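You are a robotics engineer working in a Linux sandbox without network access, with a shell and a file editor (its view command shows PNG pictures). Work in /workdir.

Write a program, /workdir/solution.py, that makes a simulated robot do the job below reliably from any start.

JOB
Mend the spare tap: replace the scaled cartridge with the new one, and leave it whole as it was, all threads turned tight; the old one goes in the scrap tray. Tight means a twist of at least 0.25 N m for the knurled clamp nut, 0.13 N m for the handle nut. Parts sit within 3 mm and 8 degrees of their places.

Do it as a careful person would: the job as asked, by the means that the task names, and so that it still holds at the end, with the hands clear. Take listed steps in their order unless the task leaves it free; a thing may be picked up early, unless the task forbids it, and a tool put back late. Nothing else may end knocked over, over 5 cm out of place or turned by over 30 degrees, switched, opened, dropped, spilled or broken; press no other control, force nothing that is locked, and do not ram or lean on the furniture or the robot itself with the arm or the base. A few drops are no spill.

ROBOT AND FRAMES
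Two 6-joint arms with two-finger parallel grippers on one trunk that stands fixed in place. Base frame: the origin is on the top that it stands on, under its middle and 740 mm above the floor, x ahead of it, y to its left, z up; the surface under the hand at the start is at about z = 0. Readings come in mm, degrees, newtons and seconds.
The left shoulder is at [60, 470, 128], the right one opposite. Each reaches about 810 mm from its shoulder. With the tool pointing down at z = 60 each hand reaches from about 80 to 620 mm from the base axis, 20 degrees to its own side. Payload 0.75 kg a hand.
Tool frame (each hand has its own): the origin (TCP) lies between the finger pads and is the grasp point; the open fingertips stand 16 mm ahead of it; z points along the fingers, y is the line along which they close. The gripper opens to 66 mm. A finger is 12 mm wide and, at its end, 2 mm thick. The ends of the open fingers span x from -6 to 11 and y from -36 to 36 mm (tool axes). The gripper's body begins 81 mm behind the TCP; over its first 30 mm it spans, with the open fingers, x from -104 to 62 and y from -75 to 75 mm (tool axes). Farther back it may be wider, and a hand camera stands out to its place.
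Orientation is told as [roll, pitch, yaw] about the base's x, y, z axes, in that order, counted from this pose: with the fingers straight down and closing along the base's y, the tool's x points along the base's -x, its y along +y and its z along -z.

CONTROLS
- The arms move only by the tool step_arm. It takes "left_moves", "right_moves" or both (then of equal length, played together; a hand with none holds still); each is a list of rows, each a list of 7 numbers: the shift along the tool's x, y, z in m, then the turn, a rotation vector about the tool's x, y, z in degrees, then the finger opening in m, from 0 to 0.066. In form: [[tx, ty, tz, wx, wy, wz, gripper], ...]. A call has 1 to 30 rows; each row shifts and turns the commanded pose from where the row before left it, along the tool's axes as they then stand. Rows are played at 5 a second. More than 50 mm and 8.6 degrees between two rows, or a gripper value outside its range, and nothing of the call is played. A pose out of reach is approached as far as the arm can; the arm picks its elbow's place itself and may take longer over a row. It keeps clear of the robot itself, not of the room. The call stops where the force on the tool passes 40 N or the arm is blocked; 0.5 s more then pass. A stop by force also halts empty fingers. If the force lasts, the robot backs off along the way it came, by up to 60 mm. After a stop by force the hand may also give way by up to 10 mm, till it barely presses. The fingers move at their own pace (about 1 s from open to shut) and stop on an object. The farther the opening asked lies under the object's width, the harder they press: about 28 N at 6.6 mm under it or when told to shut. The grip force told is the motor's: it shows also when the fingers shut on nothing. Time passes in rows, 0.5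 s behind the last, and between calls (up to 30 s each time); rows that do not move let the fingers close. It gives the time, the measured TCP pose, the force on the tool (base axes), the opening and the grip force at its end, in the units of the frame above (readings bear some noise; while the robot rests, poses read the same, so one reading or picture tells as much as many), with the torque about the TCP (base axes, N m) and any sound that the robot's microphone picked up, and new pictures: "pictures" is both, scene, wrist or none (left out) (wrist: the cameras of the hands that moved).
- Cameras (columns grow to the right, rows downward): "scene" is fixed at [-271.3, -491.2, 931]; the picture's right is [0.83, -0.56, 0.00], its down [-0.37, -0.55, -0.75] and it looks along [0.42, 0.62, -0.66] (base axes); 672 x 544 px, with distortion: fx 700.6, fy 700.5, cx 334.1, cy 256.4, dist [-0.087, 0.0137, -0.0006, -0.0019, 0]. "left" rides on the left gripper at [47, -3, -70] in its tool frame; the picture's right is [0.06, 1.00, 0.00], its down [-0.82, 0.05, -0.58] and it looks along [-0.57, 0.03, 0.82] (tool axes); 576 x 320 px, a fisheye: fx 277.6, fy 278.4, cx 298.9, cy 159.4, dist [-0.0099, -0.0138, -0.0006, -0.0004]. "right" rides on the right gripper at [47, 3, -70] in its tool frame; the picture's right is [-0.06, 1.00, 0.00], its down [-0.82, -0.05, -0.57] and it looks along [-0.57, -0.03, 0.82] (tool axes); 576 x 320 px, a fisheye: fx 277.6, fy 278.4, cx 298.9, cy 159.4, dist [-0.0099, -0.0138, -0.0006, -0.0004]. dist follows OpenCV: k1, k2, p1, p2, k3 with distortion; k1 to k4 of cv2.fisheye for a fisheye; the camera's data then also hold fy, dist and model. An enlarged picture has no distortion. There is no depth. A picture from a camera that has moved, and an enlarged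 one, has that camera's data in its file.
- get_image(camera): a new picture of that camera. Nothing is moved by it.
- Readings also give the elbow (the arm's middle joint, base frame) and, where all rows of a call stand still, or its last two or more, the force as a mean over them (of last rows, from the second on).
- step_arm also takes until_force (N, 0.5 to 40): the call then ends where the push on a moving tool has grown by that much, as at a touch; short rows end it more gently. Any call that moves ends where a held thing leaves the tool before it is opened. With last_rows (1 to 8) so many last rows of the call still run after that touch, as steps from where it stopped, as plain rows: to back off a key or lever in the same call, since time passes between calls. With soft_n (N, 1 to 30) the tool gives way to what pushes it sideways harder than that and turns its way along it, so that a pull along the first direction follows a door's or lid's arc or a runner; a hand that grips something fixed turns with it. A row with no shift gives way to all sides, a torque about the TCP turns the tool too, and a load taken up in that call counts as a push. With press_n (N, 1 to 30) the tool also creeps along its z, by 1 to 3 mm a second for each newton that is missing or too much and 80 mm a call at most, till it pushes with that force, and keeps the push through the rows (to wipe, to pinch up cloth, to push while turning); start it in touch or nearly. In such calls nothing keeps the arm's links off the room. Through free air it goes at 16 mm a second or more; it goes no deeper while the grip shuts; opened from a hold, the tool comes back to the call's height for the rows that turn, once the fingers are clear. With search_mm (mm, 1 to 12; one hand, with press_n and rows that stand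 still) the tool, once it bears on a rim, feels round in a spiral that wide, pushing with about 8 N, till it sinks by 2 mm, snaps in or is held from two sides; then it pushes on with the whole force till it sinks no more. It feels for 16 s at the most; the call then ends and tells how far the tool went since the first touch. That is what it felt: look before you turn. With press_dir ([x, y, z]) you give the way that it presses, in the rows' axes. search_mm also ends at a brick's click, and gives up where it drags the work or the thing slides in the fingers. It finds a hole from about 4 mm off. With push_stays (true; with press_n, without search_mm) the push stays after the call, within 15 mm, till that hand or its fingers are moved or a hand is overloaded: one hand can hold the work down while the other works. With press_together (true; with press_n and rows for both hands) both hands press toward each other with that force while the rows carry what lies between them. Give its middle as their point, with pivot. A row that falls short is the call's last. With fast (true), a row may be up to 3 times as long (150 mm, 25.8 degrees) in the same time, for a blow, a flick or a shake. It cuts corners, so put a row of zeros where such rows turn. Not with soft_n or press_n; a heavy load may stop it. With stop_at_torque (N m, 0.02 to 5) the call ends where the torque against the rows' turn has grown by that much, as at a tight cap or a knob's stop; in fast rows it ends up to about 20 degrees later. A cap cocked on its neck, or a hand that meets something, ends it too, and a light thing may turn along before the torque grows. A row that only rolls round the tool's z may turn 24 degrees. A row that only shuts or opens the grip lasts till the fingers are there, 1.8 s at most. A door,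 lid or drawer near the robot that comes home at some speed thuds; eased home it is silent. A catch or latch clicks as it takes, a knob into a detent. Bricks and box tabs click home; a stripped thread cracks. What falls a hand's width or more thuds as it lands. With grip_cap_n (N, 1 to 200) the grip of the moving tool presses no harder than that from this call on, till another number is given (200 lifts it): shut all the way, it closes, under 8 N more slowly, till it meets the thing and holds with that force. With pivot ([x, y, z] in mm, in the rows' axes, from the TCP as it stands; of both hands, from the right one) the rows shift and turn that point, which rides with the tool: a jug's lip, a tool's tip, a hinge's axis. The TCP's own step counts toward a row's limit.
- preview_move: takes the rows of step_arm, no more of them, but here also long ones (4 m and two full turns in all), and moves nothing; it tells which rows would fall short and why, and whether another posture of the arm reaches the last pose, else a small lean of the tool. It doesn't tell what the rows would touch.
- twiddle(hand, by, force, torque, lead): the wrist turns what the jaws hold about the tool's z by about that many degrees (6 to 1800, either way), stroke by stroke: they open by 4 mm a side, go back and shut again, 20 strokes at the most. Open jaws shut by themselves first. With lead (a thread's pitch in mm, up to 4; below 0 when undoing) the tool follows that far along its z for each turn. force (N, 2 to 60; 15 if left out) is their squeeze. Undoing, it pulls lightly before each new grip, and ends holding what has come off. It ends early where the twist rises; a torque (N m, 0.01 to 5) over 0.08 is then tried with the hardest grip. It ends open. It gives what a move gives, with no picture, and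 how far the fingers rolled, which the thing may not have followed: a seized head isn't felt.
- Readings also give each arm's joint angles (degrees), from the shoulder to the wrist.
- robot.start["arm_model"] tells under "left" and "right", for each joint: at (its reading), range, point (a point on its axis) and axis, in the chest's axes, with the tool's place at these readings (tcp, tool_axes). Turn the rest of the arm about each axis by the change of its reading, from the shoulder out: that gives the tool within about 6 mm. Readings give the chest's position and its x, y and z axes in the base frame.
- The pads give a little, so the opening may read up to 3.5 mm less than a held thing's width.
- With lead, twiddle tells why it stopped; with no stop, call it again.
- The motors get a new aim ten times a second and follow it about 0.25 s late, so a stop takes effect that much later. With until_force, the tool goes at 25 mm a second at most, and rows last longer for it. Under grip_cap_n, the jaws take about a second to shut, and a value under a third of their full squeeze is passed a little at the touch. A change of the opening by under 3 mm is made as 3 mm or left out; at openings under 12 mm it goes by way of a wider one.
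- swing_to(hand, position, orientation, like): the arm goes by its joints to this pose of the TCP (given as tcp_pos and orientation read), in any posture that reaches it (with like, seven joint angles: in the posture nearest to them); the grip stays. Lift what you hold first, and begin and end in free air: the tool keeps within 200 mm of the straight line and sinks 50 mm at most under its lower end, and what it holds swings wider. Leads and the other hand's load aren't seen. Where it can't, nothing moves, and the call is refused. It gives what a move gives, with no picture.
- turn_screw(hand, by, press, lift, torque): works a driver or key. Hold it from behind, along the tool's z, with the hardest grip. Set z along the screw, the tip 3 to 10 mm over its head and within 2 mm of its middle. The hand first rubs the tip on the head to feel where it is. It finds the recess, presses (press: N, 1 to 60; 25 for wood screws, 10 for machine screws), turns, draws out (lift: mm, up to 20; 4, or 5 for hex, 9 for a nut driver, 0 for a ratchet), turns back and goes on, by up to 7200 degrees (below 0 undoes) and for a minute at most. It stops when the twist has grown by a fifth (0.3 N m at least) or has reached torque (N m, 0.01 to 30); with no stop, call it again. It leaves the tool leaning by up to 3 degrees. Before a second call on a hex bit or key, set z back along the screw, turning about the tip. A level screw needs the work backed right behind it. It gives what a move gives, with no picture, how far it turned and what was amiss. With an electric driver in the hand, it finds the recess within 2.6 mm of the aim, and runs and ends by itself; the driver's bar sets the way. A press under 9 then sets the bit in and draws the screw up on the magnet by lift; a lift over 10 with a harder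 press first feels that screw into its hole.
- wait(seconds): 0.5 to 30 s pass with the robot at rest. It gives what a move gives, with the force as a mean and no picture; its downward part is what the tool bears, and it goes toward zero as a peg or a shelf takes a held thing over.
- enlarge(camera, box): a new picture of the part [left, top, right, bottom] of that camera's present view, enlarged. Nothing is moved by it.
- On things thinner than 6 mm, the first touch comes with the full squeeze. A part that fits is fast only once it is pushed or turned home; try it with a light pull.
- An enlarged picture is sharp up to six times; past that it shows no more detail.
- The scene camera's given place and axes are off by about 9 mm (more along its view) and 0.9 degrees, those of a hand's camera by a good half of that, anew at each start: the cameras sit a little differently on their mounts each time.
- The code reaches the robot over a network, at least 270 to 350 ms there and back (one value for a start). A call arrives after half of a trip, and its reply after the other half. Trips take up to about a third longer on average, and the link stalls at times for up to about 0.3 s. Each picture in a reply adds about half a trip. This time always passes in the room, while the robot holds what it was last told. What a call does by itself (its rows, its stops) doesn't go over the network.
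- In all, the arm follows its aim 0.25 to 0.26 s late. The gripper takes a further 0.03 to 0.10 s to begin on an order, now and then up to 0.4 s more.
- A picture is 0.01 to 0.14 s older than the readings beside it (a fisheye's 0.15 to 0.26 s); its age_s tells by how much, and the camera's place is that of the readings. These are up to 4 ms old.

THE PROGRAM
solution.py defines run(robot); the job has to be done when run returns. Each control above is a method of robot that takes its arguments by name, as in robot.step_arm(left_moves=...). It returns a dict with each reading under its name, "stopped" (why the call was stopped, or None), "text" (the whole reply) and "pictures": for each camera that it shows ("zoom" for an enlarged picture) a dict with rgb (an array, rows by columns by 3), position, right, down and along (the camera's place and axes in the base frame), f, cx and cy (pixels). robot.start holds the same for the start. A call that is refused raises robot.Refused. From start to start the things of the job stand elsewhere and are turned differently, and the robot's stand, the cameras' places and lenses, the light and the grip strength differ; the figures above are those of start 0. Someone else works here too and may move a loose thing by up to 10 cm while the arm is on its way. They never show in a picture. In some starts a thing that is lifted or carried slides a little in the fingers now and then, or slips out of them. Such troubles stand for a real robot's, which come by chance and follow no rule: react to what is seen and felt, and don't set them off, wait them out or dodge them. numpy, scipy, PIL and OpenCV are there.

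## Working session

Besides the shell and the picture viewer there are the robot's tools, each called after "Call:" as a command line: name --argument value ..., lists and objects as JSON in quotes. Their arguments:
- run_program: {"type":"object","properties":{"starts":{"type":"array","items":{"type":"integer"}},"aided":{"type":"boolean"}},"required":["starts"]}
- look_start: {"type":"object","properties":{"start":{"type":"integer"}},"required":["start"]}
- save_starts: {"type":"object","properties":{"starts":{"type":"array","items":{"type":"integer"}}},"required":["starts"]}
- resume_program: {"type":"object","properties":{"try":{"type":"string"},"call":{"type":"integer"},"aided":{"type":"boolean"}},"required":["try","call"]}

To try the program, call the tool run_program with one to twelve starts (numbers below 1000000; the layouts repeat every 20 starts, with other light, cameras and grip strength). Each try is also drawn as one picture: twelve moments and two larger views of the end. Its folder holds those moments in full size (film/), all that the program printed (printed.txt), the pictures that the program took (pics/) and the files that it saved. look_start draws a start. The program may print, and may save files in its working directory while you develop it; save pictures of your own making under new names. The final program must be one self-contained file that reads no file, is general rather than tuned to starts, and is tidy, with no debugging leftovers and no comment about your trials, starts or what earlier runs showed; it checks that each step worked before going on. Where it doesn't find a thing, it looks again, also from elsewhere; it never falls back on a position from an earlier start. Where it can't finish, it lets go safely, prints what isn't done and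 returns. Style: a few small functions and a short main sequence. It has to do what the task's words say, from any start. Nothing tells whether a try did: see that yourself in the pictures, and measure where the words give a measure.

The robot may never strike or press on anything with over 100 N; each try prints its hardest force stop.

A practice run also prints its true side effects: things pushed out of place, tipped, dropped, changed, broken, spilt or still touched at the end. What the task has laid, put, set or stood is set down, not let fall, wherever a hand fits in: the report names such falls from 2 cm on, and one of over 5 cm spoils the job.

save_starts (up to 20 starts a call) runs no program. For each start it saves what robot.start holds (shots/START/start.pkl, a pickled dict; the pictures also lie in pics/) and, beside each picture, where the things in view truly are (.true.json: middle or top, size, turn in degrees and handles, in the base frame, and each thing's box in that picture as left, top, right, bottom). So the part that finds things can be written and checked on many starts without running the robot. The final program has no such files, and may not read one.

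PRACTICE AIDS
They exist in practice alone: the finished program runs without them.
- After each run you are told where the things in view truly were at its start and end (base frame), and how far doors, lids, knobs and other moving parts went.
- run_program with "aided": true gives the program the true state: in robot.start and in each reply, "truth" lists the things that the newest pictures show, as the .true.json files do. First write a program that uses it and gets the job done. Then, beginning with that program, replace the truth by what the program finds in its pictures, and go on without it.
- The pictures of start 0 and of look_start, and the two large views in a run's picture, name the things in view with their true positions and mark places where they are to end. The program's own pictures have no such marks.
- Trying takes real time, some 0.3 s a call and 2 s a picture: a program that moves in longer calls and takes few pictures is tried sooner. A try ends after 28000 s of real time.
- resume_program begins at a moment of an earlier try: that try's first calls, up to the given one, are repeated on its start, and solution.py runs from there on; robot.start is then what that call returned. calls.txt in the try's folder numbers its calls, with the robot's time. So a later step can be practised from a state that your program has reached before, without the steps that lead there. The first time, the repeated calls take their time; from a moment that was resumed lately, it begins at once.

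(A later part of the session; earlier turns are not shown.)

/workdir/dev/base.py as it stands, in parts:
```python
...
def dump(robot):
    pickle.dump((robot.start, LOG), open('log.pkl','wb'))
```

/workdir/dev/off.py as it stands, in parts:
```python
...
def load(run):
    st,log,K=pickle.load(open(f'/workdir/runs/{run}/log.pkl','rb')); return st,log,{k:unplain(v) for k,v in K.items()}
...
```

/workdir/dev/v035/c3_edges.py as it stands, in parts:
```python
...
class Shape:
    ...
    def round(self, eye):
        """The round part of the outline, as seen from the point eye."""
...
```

```bash
cd /workdir; cat dev/dbg.py dev/tr.py dev/e10.py dev/e11.py dev/e12.py dev/off.py dev/ev.sh dev/dr.sh
```

```text
import pickle, sys, traceback, time, functools
np.set_printoptions(precision=2, suppress=True, linewidth=170)
KEEP={}; SHOTS=[]; G={}
class Spy:
    def __init__(s,robot): s.r=robot; s.start=robot.start; s.Refused=robot.Refused; s.n=0; s.log=[]; s.t=0
    def __getattr__(s,name):
        f=getattr(s.r,name)
        def g(**k):
            r=f(**k); s.n+=1; s.t=r.get('t',s.t)
            s.log.append((name,k,{a:b for a,b in r.items() if a not in('pictures','text')}))
            if r.get('truth'): G.setdefault('truth',{}).update({t['name']:t for t in r['truth']})
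            extra=[l for l in r['text'].split('\n') if l and not l.startswith(('t:','left_','right_','chest','pictures')) and 'joints allow' not in l and 'of its own' not in l and l!='taken' and 'so far' not in l]
            if extra: print('  #',s.n,name,extra)
            return r
        return g
def state(a,tag,ref=None):
    p=a.pose if ref is None else inv(ref)@a.pose
    print(tag,'n',a.robot.n,'p',p[:3,3],'tilt',numbers(frame(rz=-heading(p))@p@DOWN)[3:5],'yaw %.1f'%heading(p),'F',a.force,'M',a.moment,'w',a.width,'dz %.2f'%(a.pose[2,3]-a.planned[2,3]))
def tell(a,*names):
    for t in a.robot.get_image(camera='scene').get('truth',[]):
        if any(n in t['name'] for n in names): print('   truth',{k:v for k,v in t.items() if k not in('box','size')})
def short(v):
    if isinstance(v,np.ndarray) and v.shape==(4,4): return str(numbers(v))
    if isinstance(v,tuple): return '('+', '.join(short(x) for x in v)+')'
    if isinstance(v,(float,np.floating)): return '%.2f'%v
    if isinstance(v,Shape): return getattr(v,'name','tap')
    if isinstance(v,(View,Arm,Tap,Slab,list,dict)) or callable(v) or type(v).__name__=='Job': return '.'
    return str(v)
def trace(owner,name,args=True):
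    f=owner[name] if isinstance(owner,dict) else getattr(owner,name)
    def g(*a,**k):
        G['d']=G.get('d',0)+1
        try: r=f(*a,**k)
        except Exception as e: print(' '*G['d']+name,'RAISES',repr(e),'n',G['spy'].n); raise
        finally: G['d']-=1
        print(' '*G['d']+name,*( [short(x) for x in a if short(x)!='.'] if args else []),'->',short(r),'n',G['spy'].n,'t %.0f'%G['spy'].t); sys.stdout.flush()
        return r
    if isinstance(owner,dict): owner[name]=g
    else: setattr(owner,name,g)
_fit=Shape.fit
def fit(self,views,guess,about,spans,spread):
    pose,share=_fit(self,views,guess,about,spans,spread)
    v=views[0]; im=v.rgb.copy()
    for p in v.project(apply(pose,self.whole(apply(inv(pose),v.pose[:3,3])))[:,0]):
        if abs(p).max()<5000: cv2.circle(im,tuple(int(round(c)) for c in p),1,(0,255,0),-1)
    k=len(SHOTS); cv2.putText(im,'%d %s %.2f n%d'%(k,getattr(self,'name','tap'),share,G['spy'].n),(5,25),0,0.8,(255,255,0),2)
    cv2.imwrite('fit%03d.jpg'%k,im[...,::-1])
    SHOTS.append((getattr(self,'name','tap'),[('View',{**x.lens,'rgb':cv2.imencode('.png',x.rgb)[1]},x.pose,x.joints) for x in views],guess,about,spans,spread,pose,share))
    print(' '*G.get('d',0)+' fit',k,getattr(self,'name','tap'),'off',numbers(inv(about)@pose@inv(guess)@about),'share %.2f'%share)
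    return pose,share
Shape.fit=fit
def plain(v):
    if isinstance(v,View): return ('View',v.lens,v.pose,v.joints)
    if isinstance(v,list): return [plain(x) for x in v]
    return v
def dev_run(robot,main):
    sys.stdout=open('out.txt','w'); G['truth']={}; spy=G['spy']=Spy(robot)
    try: main(spy)
    except Exception: traceback.print_exc(file=sys.stdout)
    finally:
        print('cpu',time.process_time())
        pickle.dump((robot.start,spy.log,{k:plain(v) for k,v in KEEP.items()}),open('log.pkl','wb')); pickle.dump(SHOTS,open('fits.pkl','wb')); sys.stdout.close(); sys.stdout=sys.__stdout__
def parts(): return {k:v for k,v in globals().items() if isinstance(v,Part)}
def keep_state(a,tap,tag):
    pickle.dump(dict(arm={k:v for k,v in a.__dict__.items() if k not in('robot','reply')},slab=tap.slab.__dict__,tap=(tap.drift,tap.on_slab,plain(tap.survey),tap.tray,tap.strays),
        parts={k:{x:y for x,y in v.__dict__.items() if x in('pose','held')} for k,v in parts().items()}),open(f'state_{tag}.pkl','wb'))
    print('STATE',tag,'call',G.get('base',0)+a.robot.n)
def restore(robot,run,tag,base=0):
    S=pickle.load(open(f'/workdir/runs/{run}/state_{tag}.pkl','rb')); G['base']=base
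    a=Arm.__new__(Arm); a.__dict__.update(S['arm']); a.robot=robot; a.note(robot.wait(seconds=0.5))
    tap=Tap.__new__(Tap); tap.arm=a; tap.slab=Slab.__new__(Slab); tap.slab.__dict__.update(S['slab']); tap.drift,tap.on_slab,V,tap.tray,tap.strays=S['tap']; tap.survey=[View(*v[1:]) for v in V]
    for k,v in S['parts'].items(): globals()[k].__dict__.update(v)
    return a,tap
def side(a,name,p,r=48):
    L=pickle.load(open('/workdir/shots/0/start.pkl','rb'))['pictures']['scene']
    q=apply(inv(View(L).pose),np.array(p,float)+[-10,-5,0]); c=q[:2]/q[2]*L['f']+[L['cx'],L['cy']]
    KEEP.setdefault(name,[]).append(View(a.robot.enlarge(camera='scene',box=[int(c[0]-r),int(c[1]-r),int(c[0]+r),int(c[1]+r)])['pictures']['zoom']))
def traces():
    for n in ('fit_mount','find_slab','survey','close_on','inspect','loosen','sink','set_down','take_off','find_tray','tray_place','way_up','find_lug','pick_up','put_on','seen_on_tap','lug_side','screw_on','press_home','recognise','search','empty_hand'): trace(globals(),n,n not in('close_on','sink','set_down','take_off','lug_side','way_up','pick_up'))
    trace(Tap,'sight'); trace(Arm,'stir')
    r=Arm.roll
    def roll(a,angle,*x,**k):
        ok=r(a,angle,*x,**k); print('    roll %.1f'%angle,'Mz %.2f'%a.moment[2],'F',a.force,'w',a.width,'g',a.reply['left_grip_force'],'j7 %.1f'%a.joints[5]); return ok
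    Arm.roll=roll
    rec=empty_hand
    def recover2(a,tap,part):
        G['tr']=G.get('tr',0)+1
        state(a,'TROUBLE',tap.pose); tell(a,'cartridge','nut','ring','dome','handle','tray','tap'); keep_state(a,tap,'trouble%d'%G['tr'])
        return rec(a,tap,part)
    globals()['empty_hand']=recover2
    att=attempt
    def attempt2(step,a,tap,part):
        if 'cal' not in G: G['cal']=1; KEEP['survey']=tap.survey; KEEP['T0']=tap.pose; print('offsets',a.offsets,'slab',tap.slab.height,len(tap.slab.patches),'NEW',NEW.pose is not None,'tray',tap.tray is not None); keep_state(a,tap,'cal')
        ok=att(step,a,tap,part); keep_state(a,tap,step.__name__+' '+part.name); return ok
    globals()['attempt']=attempt2
    ch=changed
    def changed2(tap,view,before):
        KEEP.setdefault('changed',[]).append([view,before]); return ch(tap,view,before)
    globals()['changed']=changed2
    rg=recognise
    def recognise2(tap,part,place,wide,close):
        KEEP.setdefault('recognise',[]).append([part.name,tap.pose,place,list(wide),list(close)]); return rg(tap,part,place,wide,close)
    globals()['recognise']=recognise2
NAMES={'handle nut':'handle nut','handle':'tap handle','dome cover':'dome cover','stop ring':'stop ring','clamp nut':'clamp nut','old cartridge':'scaled cartridge','new cartridge':'new cartridge'}
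def truth_of(a,part):
    for cam in ('scene','left'):
        for t in a.robot.get_image(camera=cam).get('truth',[]):
            if t['name'].endswith(NAMES[part.name]): return t
def rel_truth(a,tap,part,tag):
    t=truth_of(a,part)
    if t is None: print('TRUTH',tag,part.name,'not in view'); return None
    rel=np.array(t['centre'])-[*G['t0'][:2],0]; print('TRUTH',tag,part.name,rel,'tilt',t['tilt'],'yaw',t['yaw']); return rel,t
def believed(tap,part,tag):
    p=inv(tap.pose)@part.pose; print('MINE ',tag,part.name,(p@part.middle)[:3,3],'tilt %.0f'%np.degrees(np.arccos(p[2,2].clip(-1,1))),'yaw %.0f'%heading(p))
def force_drops(robot,chance,budget):
    """chance(part, start pose, shift) -> probability of a forced drop in this call"""
    rng=np.random.default_rng(int(abs(robot.start['left_tcp_pos'][0]*10+robot.start['left_tcp_pos'][2]*1000))+G.get('seed',0))
    send=Arm.send
    def send2(a,rows,rest):
        part=next((p for p in PARTS if p.held is not None),None)
        if part is not None and a.opening==0 and len(rows)>=3 and budget.get(part,0)>0:
            shift=a.pose[:3,:3]@(np.array(rows)[:,:3].sum(0)*1000)
            if norm(shift)>25 and rng.random()<chance(part,a.pose,shift):
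                budget[part]-=1; k=int(rng.integers(1,len(rows)))
                send(a,rows[:k],1); print('DROP',part.name,'tool at',(inv(G['tap'].pose)@a.pose)[:3,3],'n',a.robot.n)
                a.robot.step_arm(left_moves=[[0,0,0,0,0,0,0.066]]*3); a.robot.wait(seconds=3)
                if a.pose[2,3]<120: a.robot.step_arm(left_moves=[[0,0,-0.03,0,0,0,0.066]]*2)
                a.note(a.robot.wait(seconds=1)); a.opening=OPEN; a.aim=a.joints+SAG; a.anchor()
                rel_truth(a,G['tap'],part,'fell')
                raise Trouble('forced drop')
        return send(a,rows,rest)
    Arm.send=send2
    se=search
    def search2(a,tap,part):
        pose=se(a,tap,part); old,part.pose=part.pose,pose; believed(tap,part,'found'); rel_truth(a,tap,part,'found'); part.pose=old; return pose
    globals()['search']=search2
    ft=find_tap
    def find_tap2(a):
        G['t0']=np.array([t for t in robot.start['truth'] if t['name']=='handle nut'][0]['centre']); G['tap']=ft(a); return G['tap']
    globals()['find_tap']=find_tap2
job=run
def main(robot):
    traces(); job(robot)
def run(robot): dev_run(robot,main)
def main(robot):
    traces(); a=Arm(robot); tap=find_tap(a); KEEP['survey']=tap.survey; KEEP['T0']=tap.pose
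    G['t0']=np.array(truth_of(a,HANDLE_NUT)['centre']); print('tap',G['t0'],'NEW',NEW.pose is not None,'tray',tap.tray is not None); keep_state(a,tap,'cal')
    rng=np.random.default_rng(int(abs(robot.start['left_tcp_pos'][0]*10+robot.start['left_tcp_pos'][2]*1000)))
    for part in (*COVERS,OLD):
      try:
        for k in range(3):
            if not tap.bears(part): break
            take_off(a,tap,part,part.grasp)
            if k==0 and rng.random()<0.6:
                z=rng.uniform(min(part.mouth,176),CARRY-part.grasp[2,3]); a.move(tap.pose@frame(*rng.uniform(-1.5,1.5,2),z)@part.grasp,rest=2); print('DROP',part.name,'on axis from',round(z)); release(a,part)
            else:
                x,y=[(rng.uniform(-30,30),rng.uniform(20,140)),(rng.uniform(-20,30),rng.uniform(130,280)),(rng.uniform(-90,40),rng.uniform(-110,-40))][rng.choice(3,p=[.5,.35,.15])]
                a.move(a.within_reach(tap.pose@hanging(x,y,CARRY,rng.uniform(-60,90))),rest=2); print('DROP',part.name,'at',round(x),round(y)); release(a,part)
            a.grip(OPEN); a.robot.wait(seconds=5); a.move(raised(a.pose,CARRY-a.pose[2,3])); r=rel_truth(a,tap,part,'fell'); keep_state(a,tap,'dropped %s %d'%(part.name,k))
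            KEEP.setdefault('drops',[]).append([part.name,r,len(KEEP.get('changed',[])),len(KEEP.get('recognise',[])),len(SHOTS),tap.pose,part.pose])
            try: part.pose=search(a,tap,part); believed(tap,part,'found'); rel_truth(a,tap,part,'found')
            except Trouble:
                r=r or rel_truth(a,tap,part,'missed')
                if r is None: part.pose=None; raise
                place=frame(*apply(tap.pose,r[0])[:2]); V=list(views_of(a,tap,place)); KEEP.setdefault('missed',[]).append([part.name,tap.pose,place,[v[0] for v in V],[v[1] for v in V]])
                part.pose=frame(*apply(tap.pose,r[0]))@inv(part.middle)
                if not tap.bears(part): raise
        pick_up(a,tap,part,part.grasp); park(a,tap,part); believed(tap,part,'parked'); rel_truth(a,tap,part,'parked')
      except (Trouble,robot.Refused) as e:
        print('Mishap',part.name,e)
        try: empty_hand(a,tap,part)
        except Trouble as e: print('Mishap',e); release(a,part); a.grip(OPEN)
        if tap.bears(part): break
    print('DONE')
def run(robot): dev_run(robot,main)

def main(robot):
    traces(); budget={}
    force_drops(robot,lambda part,pose,shift: 0.6 if norm(shift[:2])>25 else 0.2 if pose[2,3]+max(0,shift[2])>200 else 0.05,budget)
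    a=Arm(robot); tap=find_tap(a)
    def lay(a,tap,part):
        if not tap.bears(part): pick_up(a,tap,part,part.grasp); put_on(a,tap,part)
        withdraw(a,215-a.pose[2,3])
    attempt(remove,a,tap,HANDLE_NUT)
    for part in COVERS[1:]:
        ok=True
        for k in range({HANDLE:2,CLAMP_NUT:2}.get(part,0)):
            for step in (remove,lay):
                budget[part]=1
                ok=ok and attempt(step,a,tap,part); print('RESULT',part.name,step.__name__,ok)
        budget[part]=0
        if not ok:
            try: empty_hand(a,tap,part)
            except Trouble as e: print('Mishap',e); release(a,part); a.grip(OPEN)
        if part is not CLAMP_NUT and not attempt(remove,a,tap,part): break
    print('DONE')
def run(robot): dev_run(robot,main)
import sys,pickle,glob,os
ns={}
src=''.join(open(f).read() for f in sorted(glob.glob('/workdir/dev/c[0-9]*_*.py')))
exec(compile(src,'core','exec'),globals())
np.set_printoptions(precision=2, suppress=True, linewidth=160)
def unplain(v):
    if isinstance(v,tuple) and len(v)==4 and isinstance(v[0],str) and v[0]=='View': return View(v[1],v[2],v[3])
    if isinstance(v,list): return [unplain(x) for x in v]
    return v
def load(run):
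    st,log,K=pickle.load(open(f'/workdir/runs/{run}/log.pkl','rb')); return st,log,{k:unplain(v) for k,v in K.items()}
def save(name,im): cv2.imwrite(f'/workdir/tmp/{name}.png',im[...,::-1] if im.ndim==3 else im)
class Fake:
    def __init__(s,st): s.start=st
def tile(ims,n=3,size=None):
    if size: ims=[cv2.resize(i,(size,int(i.shape[0]*size/i.shape[1])),interpolation=cv2.INTER_AREA) for i in ims]
    h=max(i.shape[0] for i in ims); w=max(i.shape[1] for i in ims)
    out=np.zeros((h*((len(ims)+n-1)//n),w*n,3),np.uint8)
    for k,i in enumerate(ims): out[k//n*h:k//n*h+i.shape[0],k%n*w:k%n*w+i.shape[1]]=i
    return out
def field(v):
    if not hasattr(v,'fld'):
        s=tones(v); gx,gy=cv2.Sobel(s,-1,1,0)/8,cv2.Sobel(s,-1,0,1)/8
        xx,yy,xy=(gx*gx).sum(2),(gy*gy).sum(2),(gx*gy).sum(2)
        v.fld=np.dstack([xx-yy,2*xy])/(xx+yy+0.02**2)[...,None]
    return v.fld
def circ(r,z,n=90):
    t=np.linspace(0,2*np.pi,n,endpoint=False)[:,None]+[0,0.002]
    return np.dstack([r*np.cos(t),r*np.sin(t),np.full(t.shape,float(z))])
def cscore(V,T,r,z):
    s=0
    for v in V:
        p,n,ins=across(v,apply(T,circ(r,z))); d=np.c_[n[:,0]**2-n[:,1]**2,2*n[:,0]*n[:,1]]
        s+=np.mean((sample(field(v),p[None])[0]*d).sum(1)*ins)
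    return s/len(V)
def peaks(V,T,rs,zs,n=12):
    S=np.array([[cscore(V,T,r,z) for r in rs] for z in zs]).astype(np.float32)
    m=(S==cv2.dilate(S,np.ones((7,5))))
    out=sorted([(round(float(S[i,j]),2),round(float(rs[j]),2),round(float(zs[i]),2)) for i,j in zip(*np.nonzero(m))],reverse=True)[:n]
    return out,S
def draw(v,pieces,col=(0,255,0),im=None):
    im=v.rgb.copy() if im is None else im
    for p in v.project(pieces[:,0]):
        if abs(p).max()<5000: im[max(0,int(round(p[1]))):int(round(p[1]))+1,max(0,int(round(p[0]))):int(round(p[0]))+1]=col; cv2.circle(im,tuple(int(round(c)) for c in p),1,col,-1)
    return im
def overlay(v,shape,pose,col=(0,255,0)):
    im=v.rgb.copy()
    for p in v.project(apply(pose,shape.whole(apply(inv(pose),v.pose[:3,3])))[:,0]):
        if abs(p).max()<5000: cv2.circle(im,tuple(int(round(c)) for c in p),1,col,-1)
    return im
def fits(run):
    out=[]
    for name,vs,guess,about,spans,spread,pose,share in pickle.load(open(glob.glob(f'/workdir/runs/{run}*/fits.pkl')[0],'rb')):
        out.append(dict(name=name,views=[View({**v[1],'rgb':cv2.imdecode(v[1]['rgb'],1)},v[2],v[3]) for v in vs],guess=guess,about=about,spans=spans,spread=spread,pose=pose,share=share))
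    return out
#!/bin/sh
cd /workdir; for d in runs/${1}_*/; do echo "== $d $(wc -l < ${d}calls.txt) calls $(grep -cE '^(DONE|Done)' ${d}out.txt) done"; grep -E "^Mishap|^  # |^FAILED|^Not done|^[A-Za-z]*Error" ${d}out.txt | grep -vE "heard: (pop|snap)'\]" | sed 's/; the commanded pose is now the measured one//; s/hardest press[^,]*,[^,]*,//' | cut -c1-${2:-150} | head -${3:-8}; done
#!/bin/sh
cd /workdir; for d in runs/${1}*/; do echo "== $d"; grep -E "^DROP|^TRUTH|^MINE|^Mishap|^RESULT|recognise|Error|^  # " ${d}out.txt | grep -vE "heard: (pop|snap|thud)'\]|forced drop|TRUTH found" | sed -E 's/ t [0-9]+$//; s/.*recognise .*, (0\.[0-9]+)\) n ([0-9]+)/~\1@\2/; s/  +/ /g; s/; the commanded pose is now the measured one//; s/\. /  /g' | cut -c1-${2:-110} | awk '/^~/{printf "%s ",$0; r=1; next} {if(r)print ""; r=0; print}' | uniq; done
```

```bash
cd /workdir; ls runs | tr '\n' ' ' | cut -c1-1500; echo; for r in 032_start6 032_start10 032_start14 035_start33 035_start34 035_start38; do echo == $r; grep -E "^TROUBLE|truth|^Mishap|RAISES" runs/$r/out.txt | cut -c1-200 | head -24; done
```

```text
002_start1 003_start0 004_start0 005_start0 005_start1 005_start2 006_start0 007_start0 008_start0 009_start0 010_start0 011_start0 012_start0 013_start0 014_start0 015_start0 016_start0 017_start0 018_start0 019_start0 019_start11 019_start7 020_start0 020_start7 021_start0 022_start0 023_start7 024_start0 025_start0 026_start0 027_start0 028_start0 029_start11 029_start14 029_start3 029_start8 030_start11 030_start14 030_start18 030_start3 031_start18 032_start1 032_start10 032_start12 032_start13 032_start14 032_start2 032_start3 032_start4 032_start5 032_start6 032_start7 032_start9 033_start1 033_start11 033_start2 033_start5 034_start16 034_start3 034_start7 034_start8 035_start20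 035_start24 035_start26 035_start30 035_start32 035_start33 035_start34 035_start35 035_start36 035_start37 035_start38 035_start39 036_start24 036_start30 036_start33 036_start34 

== 032_start6
 set_down RAISES Trouble('the arm was stopped (stopped in row 9 (left hand): the held thing left the tool; the commanded pose is now the measured one)') n 107
TROUBLE n 107 p [311.26 247.15 228.08] tilt [ 0.29 -0.  ] yaw 38.3 F [ 0.1 -0.8  1.5] M [0.02 0.1  0.  ] w 0.0 dz 0.00
   truth {'name': 'new cartridge', 'centre': [128.0, -53.0, 41.0], 'yaw': 131.0, 'tilt': 0, 'foot_top_z': [0.0, 81.0]}
   truth {'name': 'tap handle', 'centre': [379.0, 171.0, 14.0], 'yaw': -95.0, 'tilt': 90, 'foot_top_z': [-7.0, 35.0]}
   truth {'name': 'dome cover', 'centre': [270.0, 153.0, 117.0], 'yaw': 180.0, 'tilt': 0, 'foot_top_z': [92.0, 143.0]}
   truth {'name': 'handle nut', 'centre': [283.0, 442.0, 9.0], 'yaw': -86.0, 'tilt': 0, 'foot_top_z': [0.0, 18.0]}
   truth {'name': 'scaled cartridge', 'centre': [270.0, 155.0, 132.0], 'yaw': -180.0, 'tilt': 0, 'foot_top_z': [92.0, 173.0]}
   truth {'name': 'spare tap body', 'centre': [270.0, 193.0, 58.0], 'yaw': 180.0, 'tilt': 0, 'foot_top_z': [0.0, 116.0]}
   truth {'name': 'sediment cartridge', 'centre': [305.0, -332.0, 50.0], 'yaw': -90.0, 'tilt': 0, 'foot_top_z': [0.0, 100.0]}
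   truth {'name': 'carbon cartridge', 'centre': [205.0, -332.0, 50.0], 'yaw': -90.0, 'tilt': 0, 'foot_top_z': [0.0, 100.0]}
   truth {'name': 'mineral cartridge', 'centre': [405.0, -332.0, 50.0], 'yaw': -90.0, 'tilt': 0, 'foot_top_z': [0.0, 100.0]}
   truth {'name': 'scrap tray', 'centre': [338.0, -22.0, 11.0], 'yaw': -85.0, 'tilt': 0, 'foot_top_z': [0.0, 22.0]}
  locate RAISES Trouble('the handle was not found') n 134
 pick_up RAISES Trouble('the handle was not found') n 134
TROUBLE n 134 p [160.11  92.6  296.34] tilt [  0.42 -14.05] yaw -50.4 F [ 1.4 -7.4  5.2] M [0.21 0.13 0.03] w 65.5 dz -4.78
   truth {'name': 'new cartridge', 'centre': [128.0, -53.0, 41.0], 'yaw': 131.0, 'tilt': 0, 'foot_top_z': [0.0, 81.0]}
   truth {'name': 'stop ring', 'centre': [270.0, 153.0, 132.0], 'yaw': -180.0, 'tilt': 0, 'foot_top_z': [127.0, 137.0]}
   truth {'name': 'tap handle', 'centre': [379.0, 171.0, 14.0], 'yaw': -95.0, 'tilt': 90, 'foot_top_z': [-7.0, 35.0]}
   truth {'name': 'dome cover', 'centre': [270.0, 153.0, 117.0], 'yaw': 180.0, 'tilt': 0, 'foot_top_z': [92.0, 143.0]}
   truth {'name': 'handle nut', 'centre': [283.0, 442.0, 9.0], 'yaw': -86.0, 'tilt': 0, 'foot_top_z': [0.0, 18.0]}
   truth {'name': 'scaled cartridge', 'centre': [270.0, 155.0, 132.0], 'yaw': -180.0, 'tilt': 0, 'foot_top_z': [92.0, 173.0]}
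   truth {'name': 'spare tap body', 'centre': [270.0, 193.0, 58.0], 'yaw': 180.0, 'tilt': 0, 'foot_top_z': [0.0, 116.0]}
   truth {'name': 'sediment cartridge', 'centre': [305.0, -332.0, 50.0], 'yaw': -90.0, 'tilt': 0, 'foot_top_z': [0.0, 100.0]}
   truth {'name': 'carbon cartridge', 'centre': [205.0, -332.0, 50.0], 'yaw': -90.0, 'tilt': 0, 'foot_top_z': [0.0, 100.0]}
== 032_start10
== 032_start14
  set_down RAISES Trouble('the arm was stopped (stopped in row 20 (left hand): the arm was blocked (upper arm on something outside); the commanded pose is now the measured one)') n 348
 pick_up RAISES Trouble('the arm was stopped (stopped in row 20 (left hand): the arm was blocked (upper arm on something outside); the commanded pose is now the measured one)') n 348
TROUBLE n 348 p [140.56 199.53 231.23] tilt [  0.67 -33.89] yaw -94.3 F [-1.4  1.1 -4.2] M [-0.16 -0.16  0.03] w 19.7 dz 0.00
   truth {'name': 'new cartridge', 'centre': [139.0, 192.0, 219.0], 'yaw': -118.0, 'tilt': 2, 'foot_top_z': [178.0, 260.0]}
   truth {'name': 'stop ring', 'centre': [256.0, 449.0, 5.0], 'yaw': 89.0, 'tilt': 0, 'foot_top_z': [0.0, 10.0]}
   truth {'name': 'tap handle', 'centre': [335.0, 426.0, 9.0], 'yaw': 33.0, 'tilt': 8, 'foot_top_z': [-9.0, 26.0]}
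   truth {'name': 'knurled clamp nut', 'centre': [252.0, 532.0, 11.0], 'yaw': -98.0, 'tilt': 0, 'foot_top_z': [0.0, 21.0]}
   truth {'name': 'dome cover', 'centre': [320.0, 533.0, 25.0], 'yaw': 90.0, 'tilt': 0, 'foot_top_z': [0.0, 51.0]}
   truth {'name': 'scaled cartridge', 'centre': [287.0, 14.0, 45.0], 'yaw': 176.0, 'tilt': 0, 'foot_top_z': [4.0, 85.0]}
   truth {'name': 'spare tap body', 'centre': [270.0, 243.0, 58.0], 'yaw': 180.0, 'tilt': 0, 'foot_top_z': [0.0, 116.0]}
   truth {'name': 'sediment cartridge', 'centre': [305.0, -282.0, 50.0], 'yaw': -90.0, 'tilt': 0, 'foot_top_z': [0.0, 100.0]}
   truth {'name': 'scrap tray', 'centre': [285.0, 8.0, 11.0], 'yaw': -88.0, 'tilt': 0, 'foot_top_z': [0.0, 22.0]}
   truth {'name': 'carbon cartridge', 'centre': [205.0, -282.0, 50.0], 'yaw': -90.0, 'tilt': 0, 'foot_top_z': [0.0, 100.0]}
   truth {'name': 'mineral cartridge', 'centre': [405.0, -282.0, 50.0], 'yaw': -90.0, 'tilt': 0, 'foot_top_z': [0.0, 100.0]}
  sight RAISES Trouble("the tap's slab is not where it was") n 356
 put_on RAISES Trouble("the tap's slab is not where it was") n 356
TROUBLE n 356 p [279.51 206.05 188.18] tilt [  0.19 -35.11] yaw -156.3 F [ 1.1 -0.6  2.3] M [ 0.03  0.23 -0.1 ] w 19.7 dz 2.42
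   truth {'name': 'new cartridge', 'centre': [272.0, 204.0, 175.0], 'yaw': 180.0, 'tilt': 0, 'foot_top_z': [134.0, 216.0]}
   truth {'name': 'stop ring', 'centre': [256.0, 449.0, 5.0], 'yaw': 89.0, 'tilt': 0, 'foot_top_z': [0.0, 10.0]}
   truth {'name': 'tap handle', 'centre': [335.0, 426.0, 9.0], 'yaw': 33.0, 'tilt': 8, 'foot_top_z': [-9.0, 26.0]}
   truth {'name': 'knurled clamp nut', 'centre': [252.0, 532.0, 11.0], 'yaw': -98.0, 'tilt': 0, 'foot_top_z': [0.0, 21.0]}
   truth {'name': 'dome cover', 'centre': [320.0, 533.0, 25.0], 'yaw': 90.0, 'tilt': 0, 'foot_top_z': [0.0, 51.0]}
   truth {'name': 'handle nut', 'centre': [284.0, 493.0, 9.0], 'yaw': -88.0, 'tilt': 0, 'foot_top_z': [0.0, 18.0]}
   truth {'name': 'scaled cartridge', 'centre': [287.0, 14.0, 45.0], 'yaw': 176.0, 'tilt': 0, 'foot_top_z': [4.0, 85.0]}
== 035_start33
 take_off RAISES Trouble('the arm was stopped (stopped in row 8 (left hand): the held thing left the tool; the commanded pose is now the measured one)') n 263
Mishap: the arm was stopped (stopped in row 8 (left hand): the held thing left the tool; the commanded pose is now the measured one).
TROUBLE n 263 p [ -1.55   1.23 215.78] tilt [ 0.17 -0.22] yaw 102.7 F [ 1.2 -1.2  2.7] M [0.18 0.1  0.02] w 0.0 dz 0.00
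   truth {'name': 'new cartridge', 'centre': [165.0, -1.0, 41.0], 'yaw': 175.0, 'tilt': 0, 'foot_top_z': [0.0, 81.0]}
   truth {'name': 'stop ring', 'centre': [254.0, 397.0, 5.0], 'yaw': 90.0, 'tilt': 0, 'foot_top_z': [0.0, 10.0]}
   truth {'name': 'tap handle', 'centre': [337.0, 382.0, 9.0], 'yaw': 35.0, 'tilt': 7, 'foot_top_z': [-9.0, 26.0]}
   truth {'name': 'knurled clamp nut', 'centre': [270.0, 153.0, 121.0], 'yaw': 12.0, 'tilt': 0, 'foot_top_z': [110.0, 131.0]}
   truth {'name': 'dome cover', 'centre': [319.0, 482.0, 25.0], 'yaw': 90.0, 'tilt': 0, 'foot_top_z': [0.0, 51.0]}
   truth {'name': 'handle nut', 'centre': [285.0, 442.0, 9.0], 'yaw': -85.0, 'tilt': 0, 'foot_top_z': [0.0, 18.0]}
   truth {'name': 'scaled cartridge', 'centre': [270.0, 155.0, 133.0], 'yaw': -179.0, 'tilt': 0, 'foot_top_z': [92.0, 173.0]}
   truth {'name': 'spare tap body', 'centre': [270.0, 193.0, 58.0], 'yaw': -180.0, 'tilt': 0, 'foot_top_z': [0.0, 116.0]}
   truth {'name': 'sediment cartridge', 'centre': [305.0, -332.0, 50.0], 'yaw': -90.0, 'tilt': 0, 'foot_top_z': [0.0, 100.0]}
   truth {'name': 'carbon cartridge', 'centre': [205.0, -332.0, 50.0], 'yaw': -90.0, 'tilt': 0, 'foot_top_z': [0.0, 100.0]}
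   truth {'name': 'mineral cartridge', 'centre': [405.0, -332.0, 50.0], 'yaw': -90.0, 'tilt': 0, 'foot_top_z': [0.0, 100.0]}
   truth {'name': 'scrap tray', 'centre': [292.0, -111.0, 11.0], 'yaw': 130.0, 'tilt': 0, 'foot_top_z': [0.0, 22.0]}
 take_off RAISES Trouble('the arm was stopped (stopped in row 6 (left hand): the held thing left the tool; the commanded pose is now the measured one)') n 287
Mishap: the arm was stopped (stopped in row 6 (left hand): the held thing left the tool; the commanded pose is now the measured one).
TROUBLE n 287 p [ 16.23  20.52 138.34] tilt [-0.59  1.88] yaw -128.2 F [-2.7  6.2  0.7] M [ 0.2   0.12 -0.02] w 0.0 dz 0.00
   truth {'name': 'new cartridge', 'centre': [165.0, -1.0, 41.0], 'yaw': 175.0, 'tilt': 0, 'foot_top_z': [0.0, 81.0]}
   truth {'name': 'stop ring', 'centre': [254.0, 397.0, 5.0], 'yaw': 90.0, 'tilt': 0, 'foot_top_z': [0.0, 10.0]}
   truth {'name': 'tap handle', 'centre': [337.0, 382.0, 9.0], 'yaw': 35.0, 'tilt': 7, 'foot_top_z': [-9.0, 26.0]}
   truth {'name': 'knurled clamp nut', 'centre': [269.0, 151.0, 121.0], 'yaw': -21.0, 'tilt': 0, 'foot_top_z': [110.0, 131.0]}
   truth {'name': 'dome cover', 'centre': [319.0, 482.0, 25.0], 'yaw': 90.0, 'tilt': 0, 'foot_top_z': [0.0, 51.0]}
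   truth {'name': 'handle nut', 'centre': [285.0, 442.0, 9.0], 'yaw': -85.0, 'tilt': 0, 'foot_top_z': [0.0, 18.0]}
== 035_start34
 take_off RAISES Trouble('the arm was stopped (stopped in row 7 (left hand): the held thing left the tool; the commanded pose is now the measured one)') n 138
Mishap: the arm was stopped (stopped in row 7 (left hand): the held thing left the tool; the commanded pose is now the measured one).
TROUBLE n 138 p [ -0.46   1.8  199.33] tilt [ 0.26 -0.25] yaw 89.8 F [ 1.8 -2.4  2.2] M [0.2  0.07 0.01] w 0.0 dz 0.00
   truth {'name': 'new cartridge', 'centre': [148.0, 34.0, 41.0], 'yaw': 169.0, 'tilt': 0, 'foot_top_z': [0.0, 81.0]}
   truth {'name': 'tap handle', 'centre': [64.0, 168.0, 14.0], 'yaw': 23.0, 'tilt': 90, 'foot_top_z': [-7.0, 35.0]}
   truth {'name': 'dome cover', 'centre': [270.0, 203.0, 117.0], 'yaw': 180.0, 'tilt': 0, 'foot_top_z': [92.0, 143.0]}
   truth {'name': 'handle nut', 'centre': [282.0, 493.0, 9.0], 'yaw': -88.0, 'tilt': 0, 'foot_top_z': [0.0, 18.0]}
   truth {'name': 'scaled cartridge', 'centre': [270.0, 205.0, 132.0], 'yaw': -180.0, 'tilt': 0, 'foot_top_z': [92.0, 173.0]}
   truth {'name': 'spare tap body', 'centre': [270.0, 243.0, 58.0], 'yaw': 180.0, 'tilt': 0, 'foot_top_z': [0.0, 116.0]}
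   truth {'name': 'scrap tray', 'centre': [285.0, 8.0, 11.0], 'yaw': -88.0, 'tilt': 0, 'foot_top_z': [0.0, 22.0]}
   truth {'name': 'sediment cartridge', 'centre': [305.0, -282.0, 50.0], 'yaw': -90.0, 'tilt': 0, 'foot_top_z': [0.0, 100.0]}
   truth {'name': 'carbon cartridge', 'centre': [205.0, -282.0, 50.0], 'yaw': -90.0, 'tilt': 0, 'foot_top_z': [0.0, 100.0]}
   truth {'name': 'mineral cartridge', 'centre': [405.0, -282.0, 50.0], 'yaw': -90.0, 'tilt': 0, 'foot_top_z': [0.0, 100.0]}
  search RAISES Trouble('the new cartridge was not found') n 389
 pick_up RAISES Trouble('the new cartridge was not found') n 389
Mishap: the new cartridge was not found.
TROUBLE n 389 p [-49.6  -26.37 334.3 ] tilt [  0.18 -31.87] yaw -90.9 F [ 3.3 -4.7  4.2] M [ 0.22  0.07 -0.01] w 65.7 dz 2.00
   truth {'name': 'new cartridge', 'centre': [148.0, 34.0, 41.0], 'yaw': 169.0, 'tilt': 0, 'foot_top_z': [0.0, 81.0]}
   truth {'name': 'stop ring', 'centre': [252.0, 447.0, 5.0], 'yaw': 90.0, 'tilt': 0, 'foot_top_z': [0.0, 10.0]}
   truth {'name': 'tap handle', 'centre': [64.0, 168.0, 14.0], 'yaw': 23.0, 'tilt': 90, 'foot_top_z': [-7.0, 35.0]}
   truth {'name': 'knurled clamp nut', 'centre': [253.0, 532.0, 11.0], 'yaw': -89.0, 'tilt': 0, 'foot_top_z': [0.0, 21.0]}
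   truth {'name': 'dome cover', 'centre': [318.0, 532.0, 25.0], 'yaw': 90.0, 'tilt': 0, 'foot_top_z': [0.0, 51.0]}
   truth {'name': 'scaled cartridge', 'centre': [281.0, 17.0, 45.0], 'yaw': 176.0, 'tilt': 0, 'foot_top_z': [4.0, 85.0]}
   truth {'name': 'spare tap body', 'centre': [270.0, 243.0, 58.0], 'yaw': 180.0, 'tilt': 0, 'foot_top_z': [0.0, 116.0]}
== 035_start38
 take_off RAISES Trouble('the arm was stopped (stopped in row 6 (left hand): the held thing left the tool; the commanded pose is now the measured one)') n 286
Mishap: the arm was stopped (stopped in row 6 (left hand): the held thing left the tool; the commanded pose is now the measured one).
TROUBLE n 286 p [ -2.     2.77 198.82] tilt [ 0.42 -1.02] yaw 103.2 F [-2.3  3.7 -1.9] M [-0.14 -0.07  0.01] w 0.0 dz 0.00
   truth {'name': 'new cartridge', 'centre': [101.0, 46.0, 41.0], 'yaw': 108.0, 'tilt': 0, 'foot_top_z': [0.0, 81.0]}
   truth {'name': 'stop ring', 'centre': [252.0, 399.0, 5.0], 'yaw': 91.0, 'tilt': 0, 'foot_top_z': [0.0, 10.0]}
   truth {'name': 'tap handle', 'centre': [334.0, 382.0, 9.0], 'yaw': 35.0, 'tilt': 8, 'foot_top_z': [-9.0, 26.0]}
   truth {'name': 'knurled clamp nut', 'centre': [270.0, 153.0, 121.0], 'yaw': 3.0, 'tilt': 0, 'foot_top_z': [110.0, 131.0]}
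   truth {'name': 'dome cover', 'centre': [317.0, 481.0, 25.0], 'yaw': 90.0, 'tilt': 0, 'foot_top_z': [0.0, 51.0]}
   truth {'name': 'handle nut', 'centre': [283.0, 443.0, 9.0], 'yaw': -85.0, 'tilt': 0, 'foot_top_z': [0.0, 18.0]}
   truth {'name': 'scaled cartridge', 'centre': [270.0, 155.0, 133.0], 'yaw': 180.0, 'tilt': 0, 'foot_top_z': [92.0, 173.0]}
   truth {'name': 'spare tap body', 'centre': [270.0, 193.0, 58.0], 'yaw': -180.0, 'tilt': 0, 'foot_top_z': [0.0, 116.0]}
   truth {'name': 'scrap tray', 'centre': [323.0, -38.0, 11.0], 'yaw': -68.0, 'tilt': 0, 'foot_top_z': [0.0, 22.0]}
   truth {'name': 'sediment cartridge', 'centre': [305.0, -332.0, 50.0], 'yaw': -90.0, 'tilt': 0, 'foot_top_z': [0.0, 100.0]}
   truth {'name': 'carbon cartridge', 'centre': [205.0, -332.0, 50.0], 'yaw': -90.0, 'tilt': 0, 'foot_top_z': [0.0, 100.0]}
   truth {'name': 'mineral cartridge', 'centre': [405.0, -332.0, 50.0], 'yaw': -90.0, 'tilt': 0, 'foot_top_z': [0.0, 100.0]}
```

```bash
cd /workdir; cat > tmp/u1.py <<'E'
exec(open('/workdir/dev/off.py').read())
import pickle
S=[]
for run in sorted(glob.glob('/workdir/runs/03[456]_*')):
    try: st,log,K=load(os.path.basename(run))
    except Exception as e: print(run,e); continue
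    for i,r in enumerate(K.get('recognise',[])+K.get('missed',[])):
        S.append((os.path.basename(run),i,r[0],r[1],r[2],[(v.lens,v.pose) for v in r[3]],[(v.lens,v.pose) for v in r[4]]))
pickle.dump(S,open('tmp/samples.pkl','wb'))
import collections
print(collections.Counter((s[0],s[2]) for s in S))
E
python3 tmp/u1.py; sh dev/dr.sh 036 100 | head -120
```

```text
Counter({('036_start34', 'handle'): 52, ('036_start30', 'clamp nut'): 40, ('035_start33', 'clamp nut'): 35, ('035_start35', 'new cartridge'): 35, ('035_start24', 'new cartridge'): 32, ('035_start30', 'new cartridge'): 32, ('035_start34', 'new cartridge'): 29, ('036_start24', 'handle'): 24, ('036_start33', 'clamp nut'): 21, ('034_start8', 'handle'): 16, ('034_start7', 'dome cover'): 15, ('036_start33', 'handle'): 12, ('034_start7', 'old cartridge'): 9, ('036_start30', 'handle'): 9, ('034_start16', 'stop ring'): 8, ('034_start7', 'stop ring'): 7, ('036_start24', 'clamp nut'): 6, ('034_start16', 'old cartridge'): 4, ('034_start16', 'clamp nut'): 3, ('034_start7', 'handle'): 3, ('034_start7', 'clamp nut'): 3, ('034_start8', 'dome cover'): 2, ('034_start8', 'stop ring'): 2, ('036_start34', 'clamp nut'): 2, ('034_start16', 'handle'): 1, ('034_start16', 'handle nut'): 1, ('034_start16', 'dome cover'): 1, ('034_start7', 'handle nut'): 1, ('034_start8', 'handle nut'): 1, ('035_start34', 'handle'): 1, ('035_start39', 'handle nut'): 1})
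== runs/036_start24/
DROP handle tool at [ 39.25 77.61 227.17] n 161
TRUTH fell handle [ 56  127  32.] tilt 36 yaw 157.0
~0.38@175 ~0.37@183 ~0.36@189 ~0.04@200 ~0.46@206 
MINE found handle [ -3.43 -199.39 13.64] tilt 86 yaw -48
RESULT handle remove True
Mishap: the handle lies where the hand cannot take it.
~0.43@217 ~0.32@236 ~0.36@247 ~0.35@253 ~0.38@262 ~0.41@270 
MINE found handle [ -1.77 -197.96 14.36] tilt 90 yaw 136
Mishap: the handle lies where the hand cannot take it.
~0.53@281 
MINE found handle [ -1.29 -197.46 13.98] tilt 89 yaw 135
Mishap: the handle lies where the hand cannot take it.
~0.45@292 
MINE found handle [ 0.99 -196.12 12.86] tilt 89 yaw 135
Mishap: the handle lies where the hand cannot take it.
~0.38@303 ~0.25@322 ~0.37@333 ~0.38@339 ~0.39@348 
Mishap: the handle was not found.
~0.41@360 ~0.20@375 ~0.28@382 ~0.36@392 ~0.35@398 ~0.38@407 
Mishap: the handle was not found.
RESULT handle lay False
RESULT handle remove False
RESULT handle lay False
DROP clamp nut tool at [ -0.87 -0.06 199.01] n 522
TRUTH fell clamp nut [ 0  0  121.] tilt 0 yaw 17.0
MINE found clamp nut [ -0.04 -0.17 122.35] tilt 0 yaw 0
RESULT clamp nut remove True
DROP clamp nut tool at [ 44.73 136.62 225.83] n 578
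TRUTH fell clamp nut [ 45  190  11.] tilt 180 yaw -85.0
~0.41@592 ~0.66@600 
MINE found clamp nut [ 45  189.74 13.18] tilt 179 yaw 1
~0.62@645 
MINE found clamp nut [-133.13 -3.78 12.04] tilt 179 yaw 1
Mishap: the clamp nut is not where it was.
~0.01@661 ~0.84@669 
MINE found clamp nut [-217.14 22.53 12.67] tilt 179 yaw 1
~0.50@711 
MINE found clamp nut [-134.87 -10.08 25.36] tilt 90 yaw 146
Mishap: the clamp nut does not go on.
RESULT clamp nut lay False
RESULT clamp nut remove False
RESULT clamp nut lay False
== runs/036_start30/
DROP handle tool at [ 25.75 48.98 228.67] n 141
TRUTH fell handle [45  77  41.] tilt 8 yaw 178.0
~0.57@160 ~0.54@168 
MINE found handle [44.37 75.85 42.51] tilt 9 yaw -1
RESULT handle remove True
Mishap: the handle lies where the hand cannot take it.
~0.61@204 
MINE found handle [43.9 75.9 43.3] tilt 8 yaw -2
Mishap: the handle lies where the hand cannot take it.
~0.60@221 
MINE found handle [45.26 75.38 42.71] tilt 9 yaw -4
Mishap: the handle lies where the hand cannot take it.
~0.66@238 
MINE found handle [44.28 75.66 43.17] tilt 8 yaw -3
Mishap: the handle lies where the hand cannot take it.
~0.62@255 
MINE found handle [44.26 75.57 43.08] tilt 9 yaw -2
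Mishap: the handle lies where the hand cannot take it.
~0.53@272 ~0.42@280 ~0.39@286 
MINE found handle [45.59 75.6 43.1 ] tilt 8 yaw -5
Mishap: the handle lies where the hand cannot take it.
RESULT handle lay False
RESULT handle remove False
RESULT handle lay False
DROP clamp nut tool at [ 1.24 0.17 182.39] n 433
TRUTH fell clamp nut [ 0  0  121.] tilt 0 yaw 18.0
MINE found clamp nut [ -0.47 -0.33 123.18] tilt 0 yaw 0
RESULT clamp nut remove True
DROP clamp nut tool at [ 11.58 24.69 226  ] n 494
TRUTH fell clamp nut [138  58  11.] tilt 180 yaw 79.0
~0.35@515 ~0.55@521 
MINE found clamp nut [137.46 58.91 11.39] tilt 180 yaw -0
~0.77@562 
MINE found clamp nut [-130.16 -0.14 13.31] tilt 179 yaw -0
~0.55@602 
MINE found clamp nut [-127.75 -8.68 26.82] tilt 90 yaw -3
~0.61@646 
MINE found clamp nut [-128.27 0.18 25.16] tilt 90 yaw -0
~0.46@679 
MINE found clamp nut [-128.38 0.4 25.13] tilt 90 yaw -0
~0.55@712 
MINE found clamp nut [-127.86 3.12 25.66] tilt 90 yaw -1
~0.57@752 
MINE found clamp nut [-128.12 1.03 25.51] tilt 90 yaw 0
~0.50@785 
MINE found clamp nut [-127.85 0.16 25.59] tilt 90 yaw 0
Mishap: the clamp nut could not be taken.
~0.56@796 
MINE found clamp nut [-127.61 -0.01 25.89] tilt 90 yaw 0
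~0.56@831 
MINE found clamp nut [-130.28 1.78 26.46] tilt 90 yaw -0
~0.55@865 
MINE found clamp nut [-128.5 0.13 26.95] tilt 90 yaw -1
~0.58@901 
MINE found clamp nut [-129.2 -0.32 25.39] tilt 90 yaw -0
~0.62@936 
MINE found clamp nut [-129.56 2.17 25.13] tilt 90 yaw 0
~0.56@968 
MINE found clamp nut [-128.09 0.87 25.74] tilt 90 yaw -0
~0.61@1005 
MINE found clamp nut [-127.19 1.12 26.07] tilt 89 yaw 0
~0.57@1040 
MINE found clamp nut [-128.26 1.59 26.07] tilt 90 yaw -0
Mishap: the clamp nut could not be taken.
~0.49@1051 
MINE found clamp nut [-128.32 1.83 25.4 ] tilt 89 yaw -0
~0.53@1090 
MINE found clamp nut [-128.75 1.35 26.23] tilt 90 yaw -0
~0.53@1128 
MINE found clamp nut [-128.43 -0.23 26.15] tilt 90 yaw -0
~0.53@1158 
MINE found clamp nut [-128.4 2.02 26.55] tilt 90 yaw -1
~0.59@1193 
MINE found clamp nut [-128.21 0.43 26.3 ] tilt 90 yaw -0
~0.57@1227 
MINE found clamp nut [-129.11 1.18 26.33] tilt 90 yaw -0
~0.59@1269 
```

```bash
cd /workdir; cat > tmp/u2.py <<'E'
exec(open('/workdir/dev/off.py').read())
import pickle
S=pickle.load(open('tmp/samples.pkl','rb'))
for k,s in enumerate(S):
    if s[2]=='handle': print(k,s[0][:3]+s[0][9:],s[1],(inv(s[3])@s[4])[:2,3].round(),len(s[5]),end=' | ')
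E
python3 tmp/u2.py; echo; sh dev/dr.sh 036_start3[34] 100 | grep -E "==|DROP handle|TRUTH fell handle|TRUTH found handle"; grep -hE "^TRUTH|^DROP" runs/036_start3[34]/out.txt | grep "handle " | uniq | head -20; sh dev/dr.sh 034 | grep -E "==|handle +\["
```

```text
0 03416 0 [ 33. 270.] 2 | 19 0347 1 [13. 73.] 2 | 20 0347 2 [-86. -34.] 2 | 21 0347 3 [132. 136.] 2 | 57 0348 1 [-47.  68.] 2 | 58 0348 2 [-31. -17.] 2 | 59 0348 3 [-26.  24.] 2 | 60 0348 4 [-1. 39.] 2 | 61 0348 5 [54. -3.] 2 | 62 0348 6 [13. 74.] 2 | 63 0348 7 [-141.  -39.] 2 | 64 0348 8 [ 38. -51.] 2 | 65 0348 9 [ 97. -46.] 2 | 66 0348 10 [  35. -115.] 2 | 67 0348 11 [115. -75.] 2 | 68 0348 12 [ 132. -151.] 2 | 69 0348 13 [213. -86.] 2 | 70 0348 14 [-246.  -69.] 2 | 71 0348 15 [ 35. 192.] 2 | 76 0348 20 [-55.  62.] 2 | 176 03534 0 [-197.  -29.] 2 | 242 03624 0 [ 60. 103.] 2 | 243 03624 1 [ 55. 129.] 2 | 244 03624 2 [13. 67.] 2 | 245 03624 3 [124. 329.] 1 | 246 03624 4 [ -24. -207.] 2 | 247 03624 5 [  -3. -199.] 2 | 248 03624 6 [146. -75.] 2 | 249 03624 7 [13. 67.] 2 | 250 03624 8 [ 52. 120.] 2 | 251 03624 9 [ 57. 137.] 2 | 252 03624 10 [58. 75.] 2 | 253 03624 11 [  -2. -198.] 2 | 254 03624 12 [  -1. -197.] 2 | 255 03624 13 [   1. -196.] 2 | 256 03624 14 [146. -75.] 2 | 257 03624 15 [13. 64.] 2 | 258 03624 16 [ 52. 120.] 2 | 259 03624 17 [ 57. 137.] 2 | 260 03624 18 [   1. -196.] 2 | 261 03624 19 [  95. -145.] 1 | 262 03624 20 [147. -75.] 2 | 263 03624 21 [13. 69.] 2 | 264 03624 22 [ 52. 120.] 2 | 265 03624 23 [ 57. 137.] 2 | 272 03630 0 [41. 79.] 2 | 273 03630 1 [24. 53.] 2 | 274 03630 2 [44. 76.] 2 | 275 03630 3 [44. 76.] 2 | 276 03630 4 [45. 76.] 2 | 277 03630 5 [45. 75.] 2 | 278 03630 6 [44. 76.] 2 | 279 03630 7 [ 44. 107.] 2 | 280 03630 8 [22. 45.] 2 | 321 03633 0 [ 63. 232.] 2 | 322 03633 1 [ 15. 277.]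 2 | 323 03633 2 [ 10. 322.] 1 | 324 03633 3 [ 23. 309.] 2 | 325 03633 4 [  8. 321.] 1 | 326 03633 5 [ 23. 309.] 2 | 327 03633 6 [ 23. 310.] 2 | 328 03633 7 [ 10. 312.] 2 | 329 03633 8 [-12. 284.] 2 | 330 03633 9 [11. 71.] 2 | 331 03633 10 [ 23. 310.] 2 | 332 03633 11 [ 24. 311.] 2 | 354 03634 0 [ -80. -254.] 2 | 355 03634 1 [117. -41.] 2 | 356 03634 2 [-53. -73.] 2 | 357 03634 3 [  68. -133.] 2 | 358 03634 4 [ -78. -248.] 2 | 359 03634 5 [116. -37.] 2 | 360 03634 6 [-52. -71.] 2 | 361 03634 7 [  69. -136.] 2 | 362 03634 8 [ -79. -248.] 2 | 363 03634 9 [118. -37.] 2 | 364 03634 10 [-51. -72.] 2 | 365 03634 11 [  68. -136.] 2 | 366 03634 12 [ -79. -252.] 2 | 367 03634 13 [117. -40.] 2 | 368 03634 14 [ 82. 177.] 2 | 369 03634 15 [122. 323.] 2 | 370 03634 16 [-51. -73.] 2 | 371 03634 17 [  68. -132.] 2 | 372 03634 18 [ -82. -256.] 2 | 373 03634 19 [118. -38.] 2 | 374 03634 20 [-51. -72.] 2 | 375 03634 21 [  68. -134.] 2 | 376 03634 22 [-59. -50.] 2 | 377 03634 23 [119. -40.] 2 | 378 03634 24 [  67. -131.] 2 | 379 03634 25 [-50. -75.] 2 | 380 03634 26 [ -82. -253.] 2 | 381 03634 27 [-59. -50.] 2 | 382 03634 28 [117. -41.] 2 | 383 03634 29 [  65. -129.] 2 | 384 03634 30 [-267.  -97.] 1 | 385 03634 31 [-46. -88.] 2 | 386 03634 32 [ -80. -254.] 2 | 387 03634 33 [-24. -70.] 2 | 388 03634 34 [-53. -75.] 2 | 389 03634 35 [119. -39.] 2 | 390 03634 36 [  67. -130.] 2 | 391 03634 37 [-267.  -98.] 1 | 392 03634 38 [ -80. -251.] 2 | 393 03634 39 [-10. -70.] 2 | 394 03634 40 [-49. -92.] 2 | 395 03634 41 [ -13. -172.] 2 | 396 03634 42 [117. -40.] 2 | 397 03634 43 [102. 298.] 2 | 398 03634 44 [  66. -134.] 2 | 399 03634 45 [ -82. -247.] 2 | 400 03634 46 [ -8. -70.] 2 | 401 03634 47 [-51. -75.] 2 | 402 03634 48 [119. -39.] 2 | 403 03634 49 [  69. -132.] 2 | 404 03634 50 [-267.  -98.] 1 | 405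 03634 51 [ -81. -248.] 2 | 
== runs/036_start33/
DROP handle tool at [ 45.23 256.23 144.56] n 125
TRUTH fell handle [ 26  311  10.] tilt 177 yaw -19.0
== runs/036_start34/
DROP handle tool at [ 45.23 256.23 144.56] n 125
TRUTH fell handle [ 26. 311.  10.] tilt 177 yaw -19.0
TRUTH found handle [ 26. 311.  10.] tilt 177 yaw -19.0
TRUTH found handle [  1.  12. 161.] tilt 53 yaw 165.0
== runs/034_start16/
TRUTH fell handle [ 43  259  9.] tilt 8 yaw 79.0
MINE found handle [ 37.69 260.02 9.53] tilt 8 yaw -100
MINE parked handle [ 63.82 229.44 7.77] tilt 8 yaw -145
TRUTH parked handle [ 68  228  9.] tilt 7 yaw 35.0
== runs/034_start3/
== runs/034_start7/
TRUTH fell handle [ 0  35  159.] tilt 12 yaw -180.0
MINE found handle [ 0.08 32.42 169.03] tilt 1 yaw 0
TRUTH fell handle [136  136  9.] tilt 8 yaw 176.0
MINE found handle [136.9 134.07 9.72] tilt 8 yaw -4
MINE parked handle [ 63.08 230.22 7.81] tilt 8 yaw -145
TRUTH parked handle [ 63  228  9.] tilt 7 yaw 34.0
== runs/034_start8/
TRUTH fell handle [-55  62  47.] tilt 89 yaw 94.0
```

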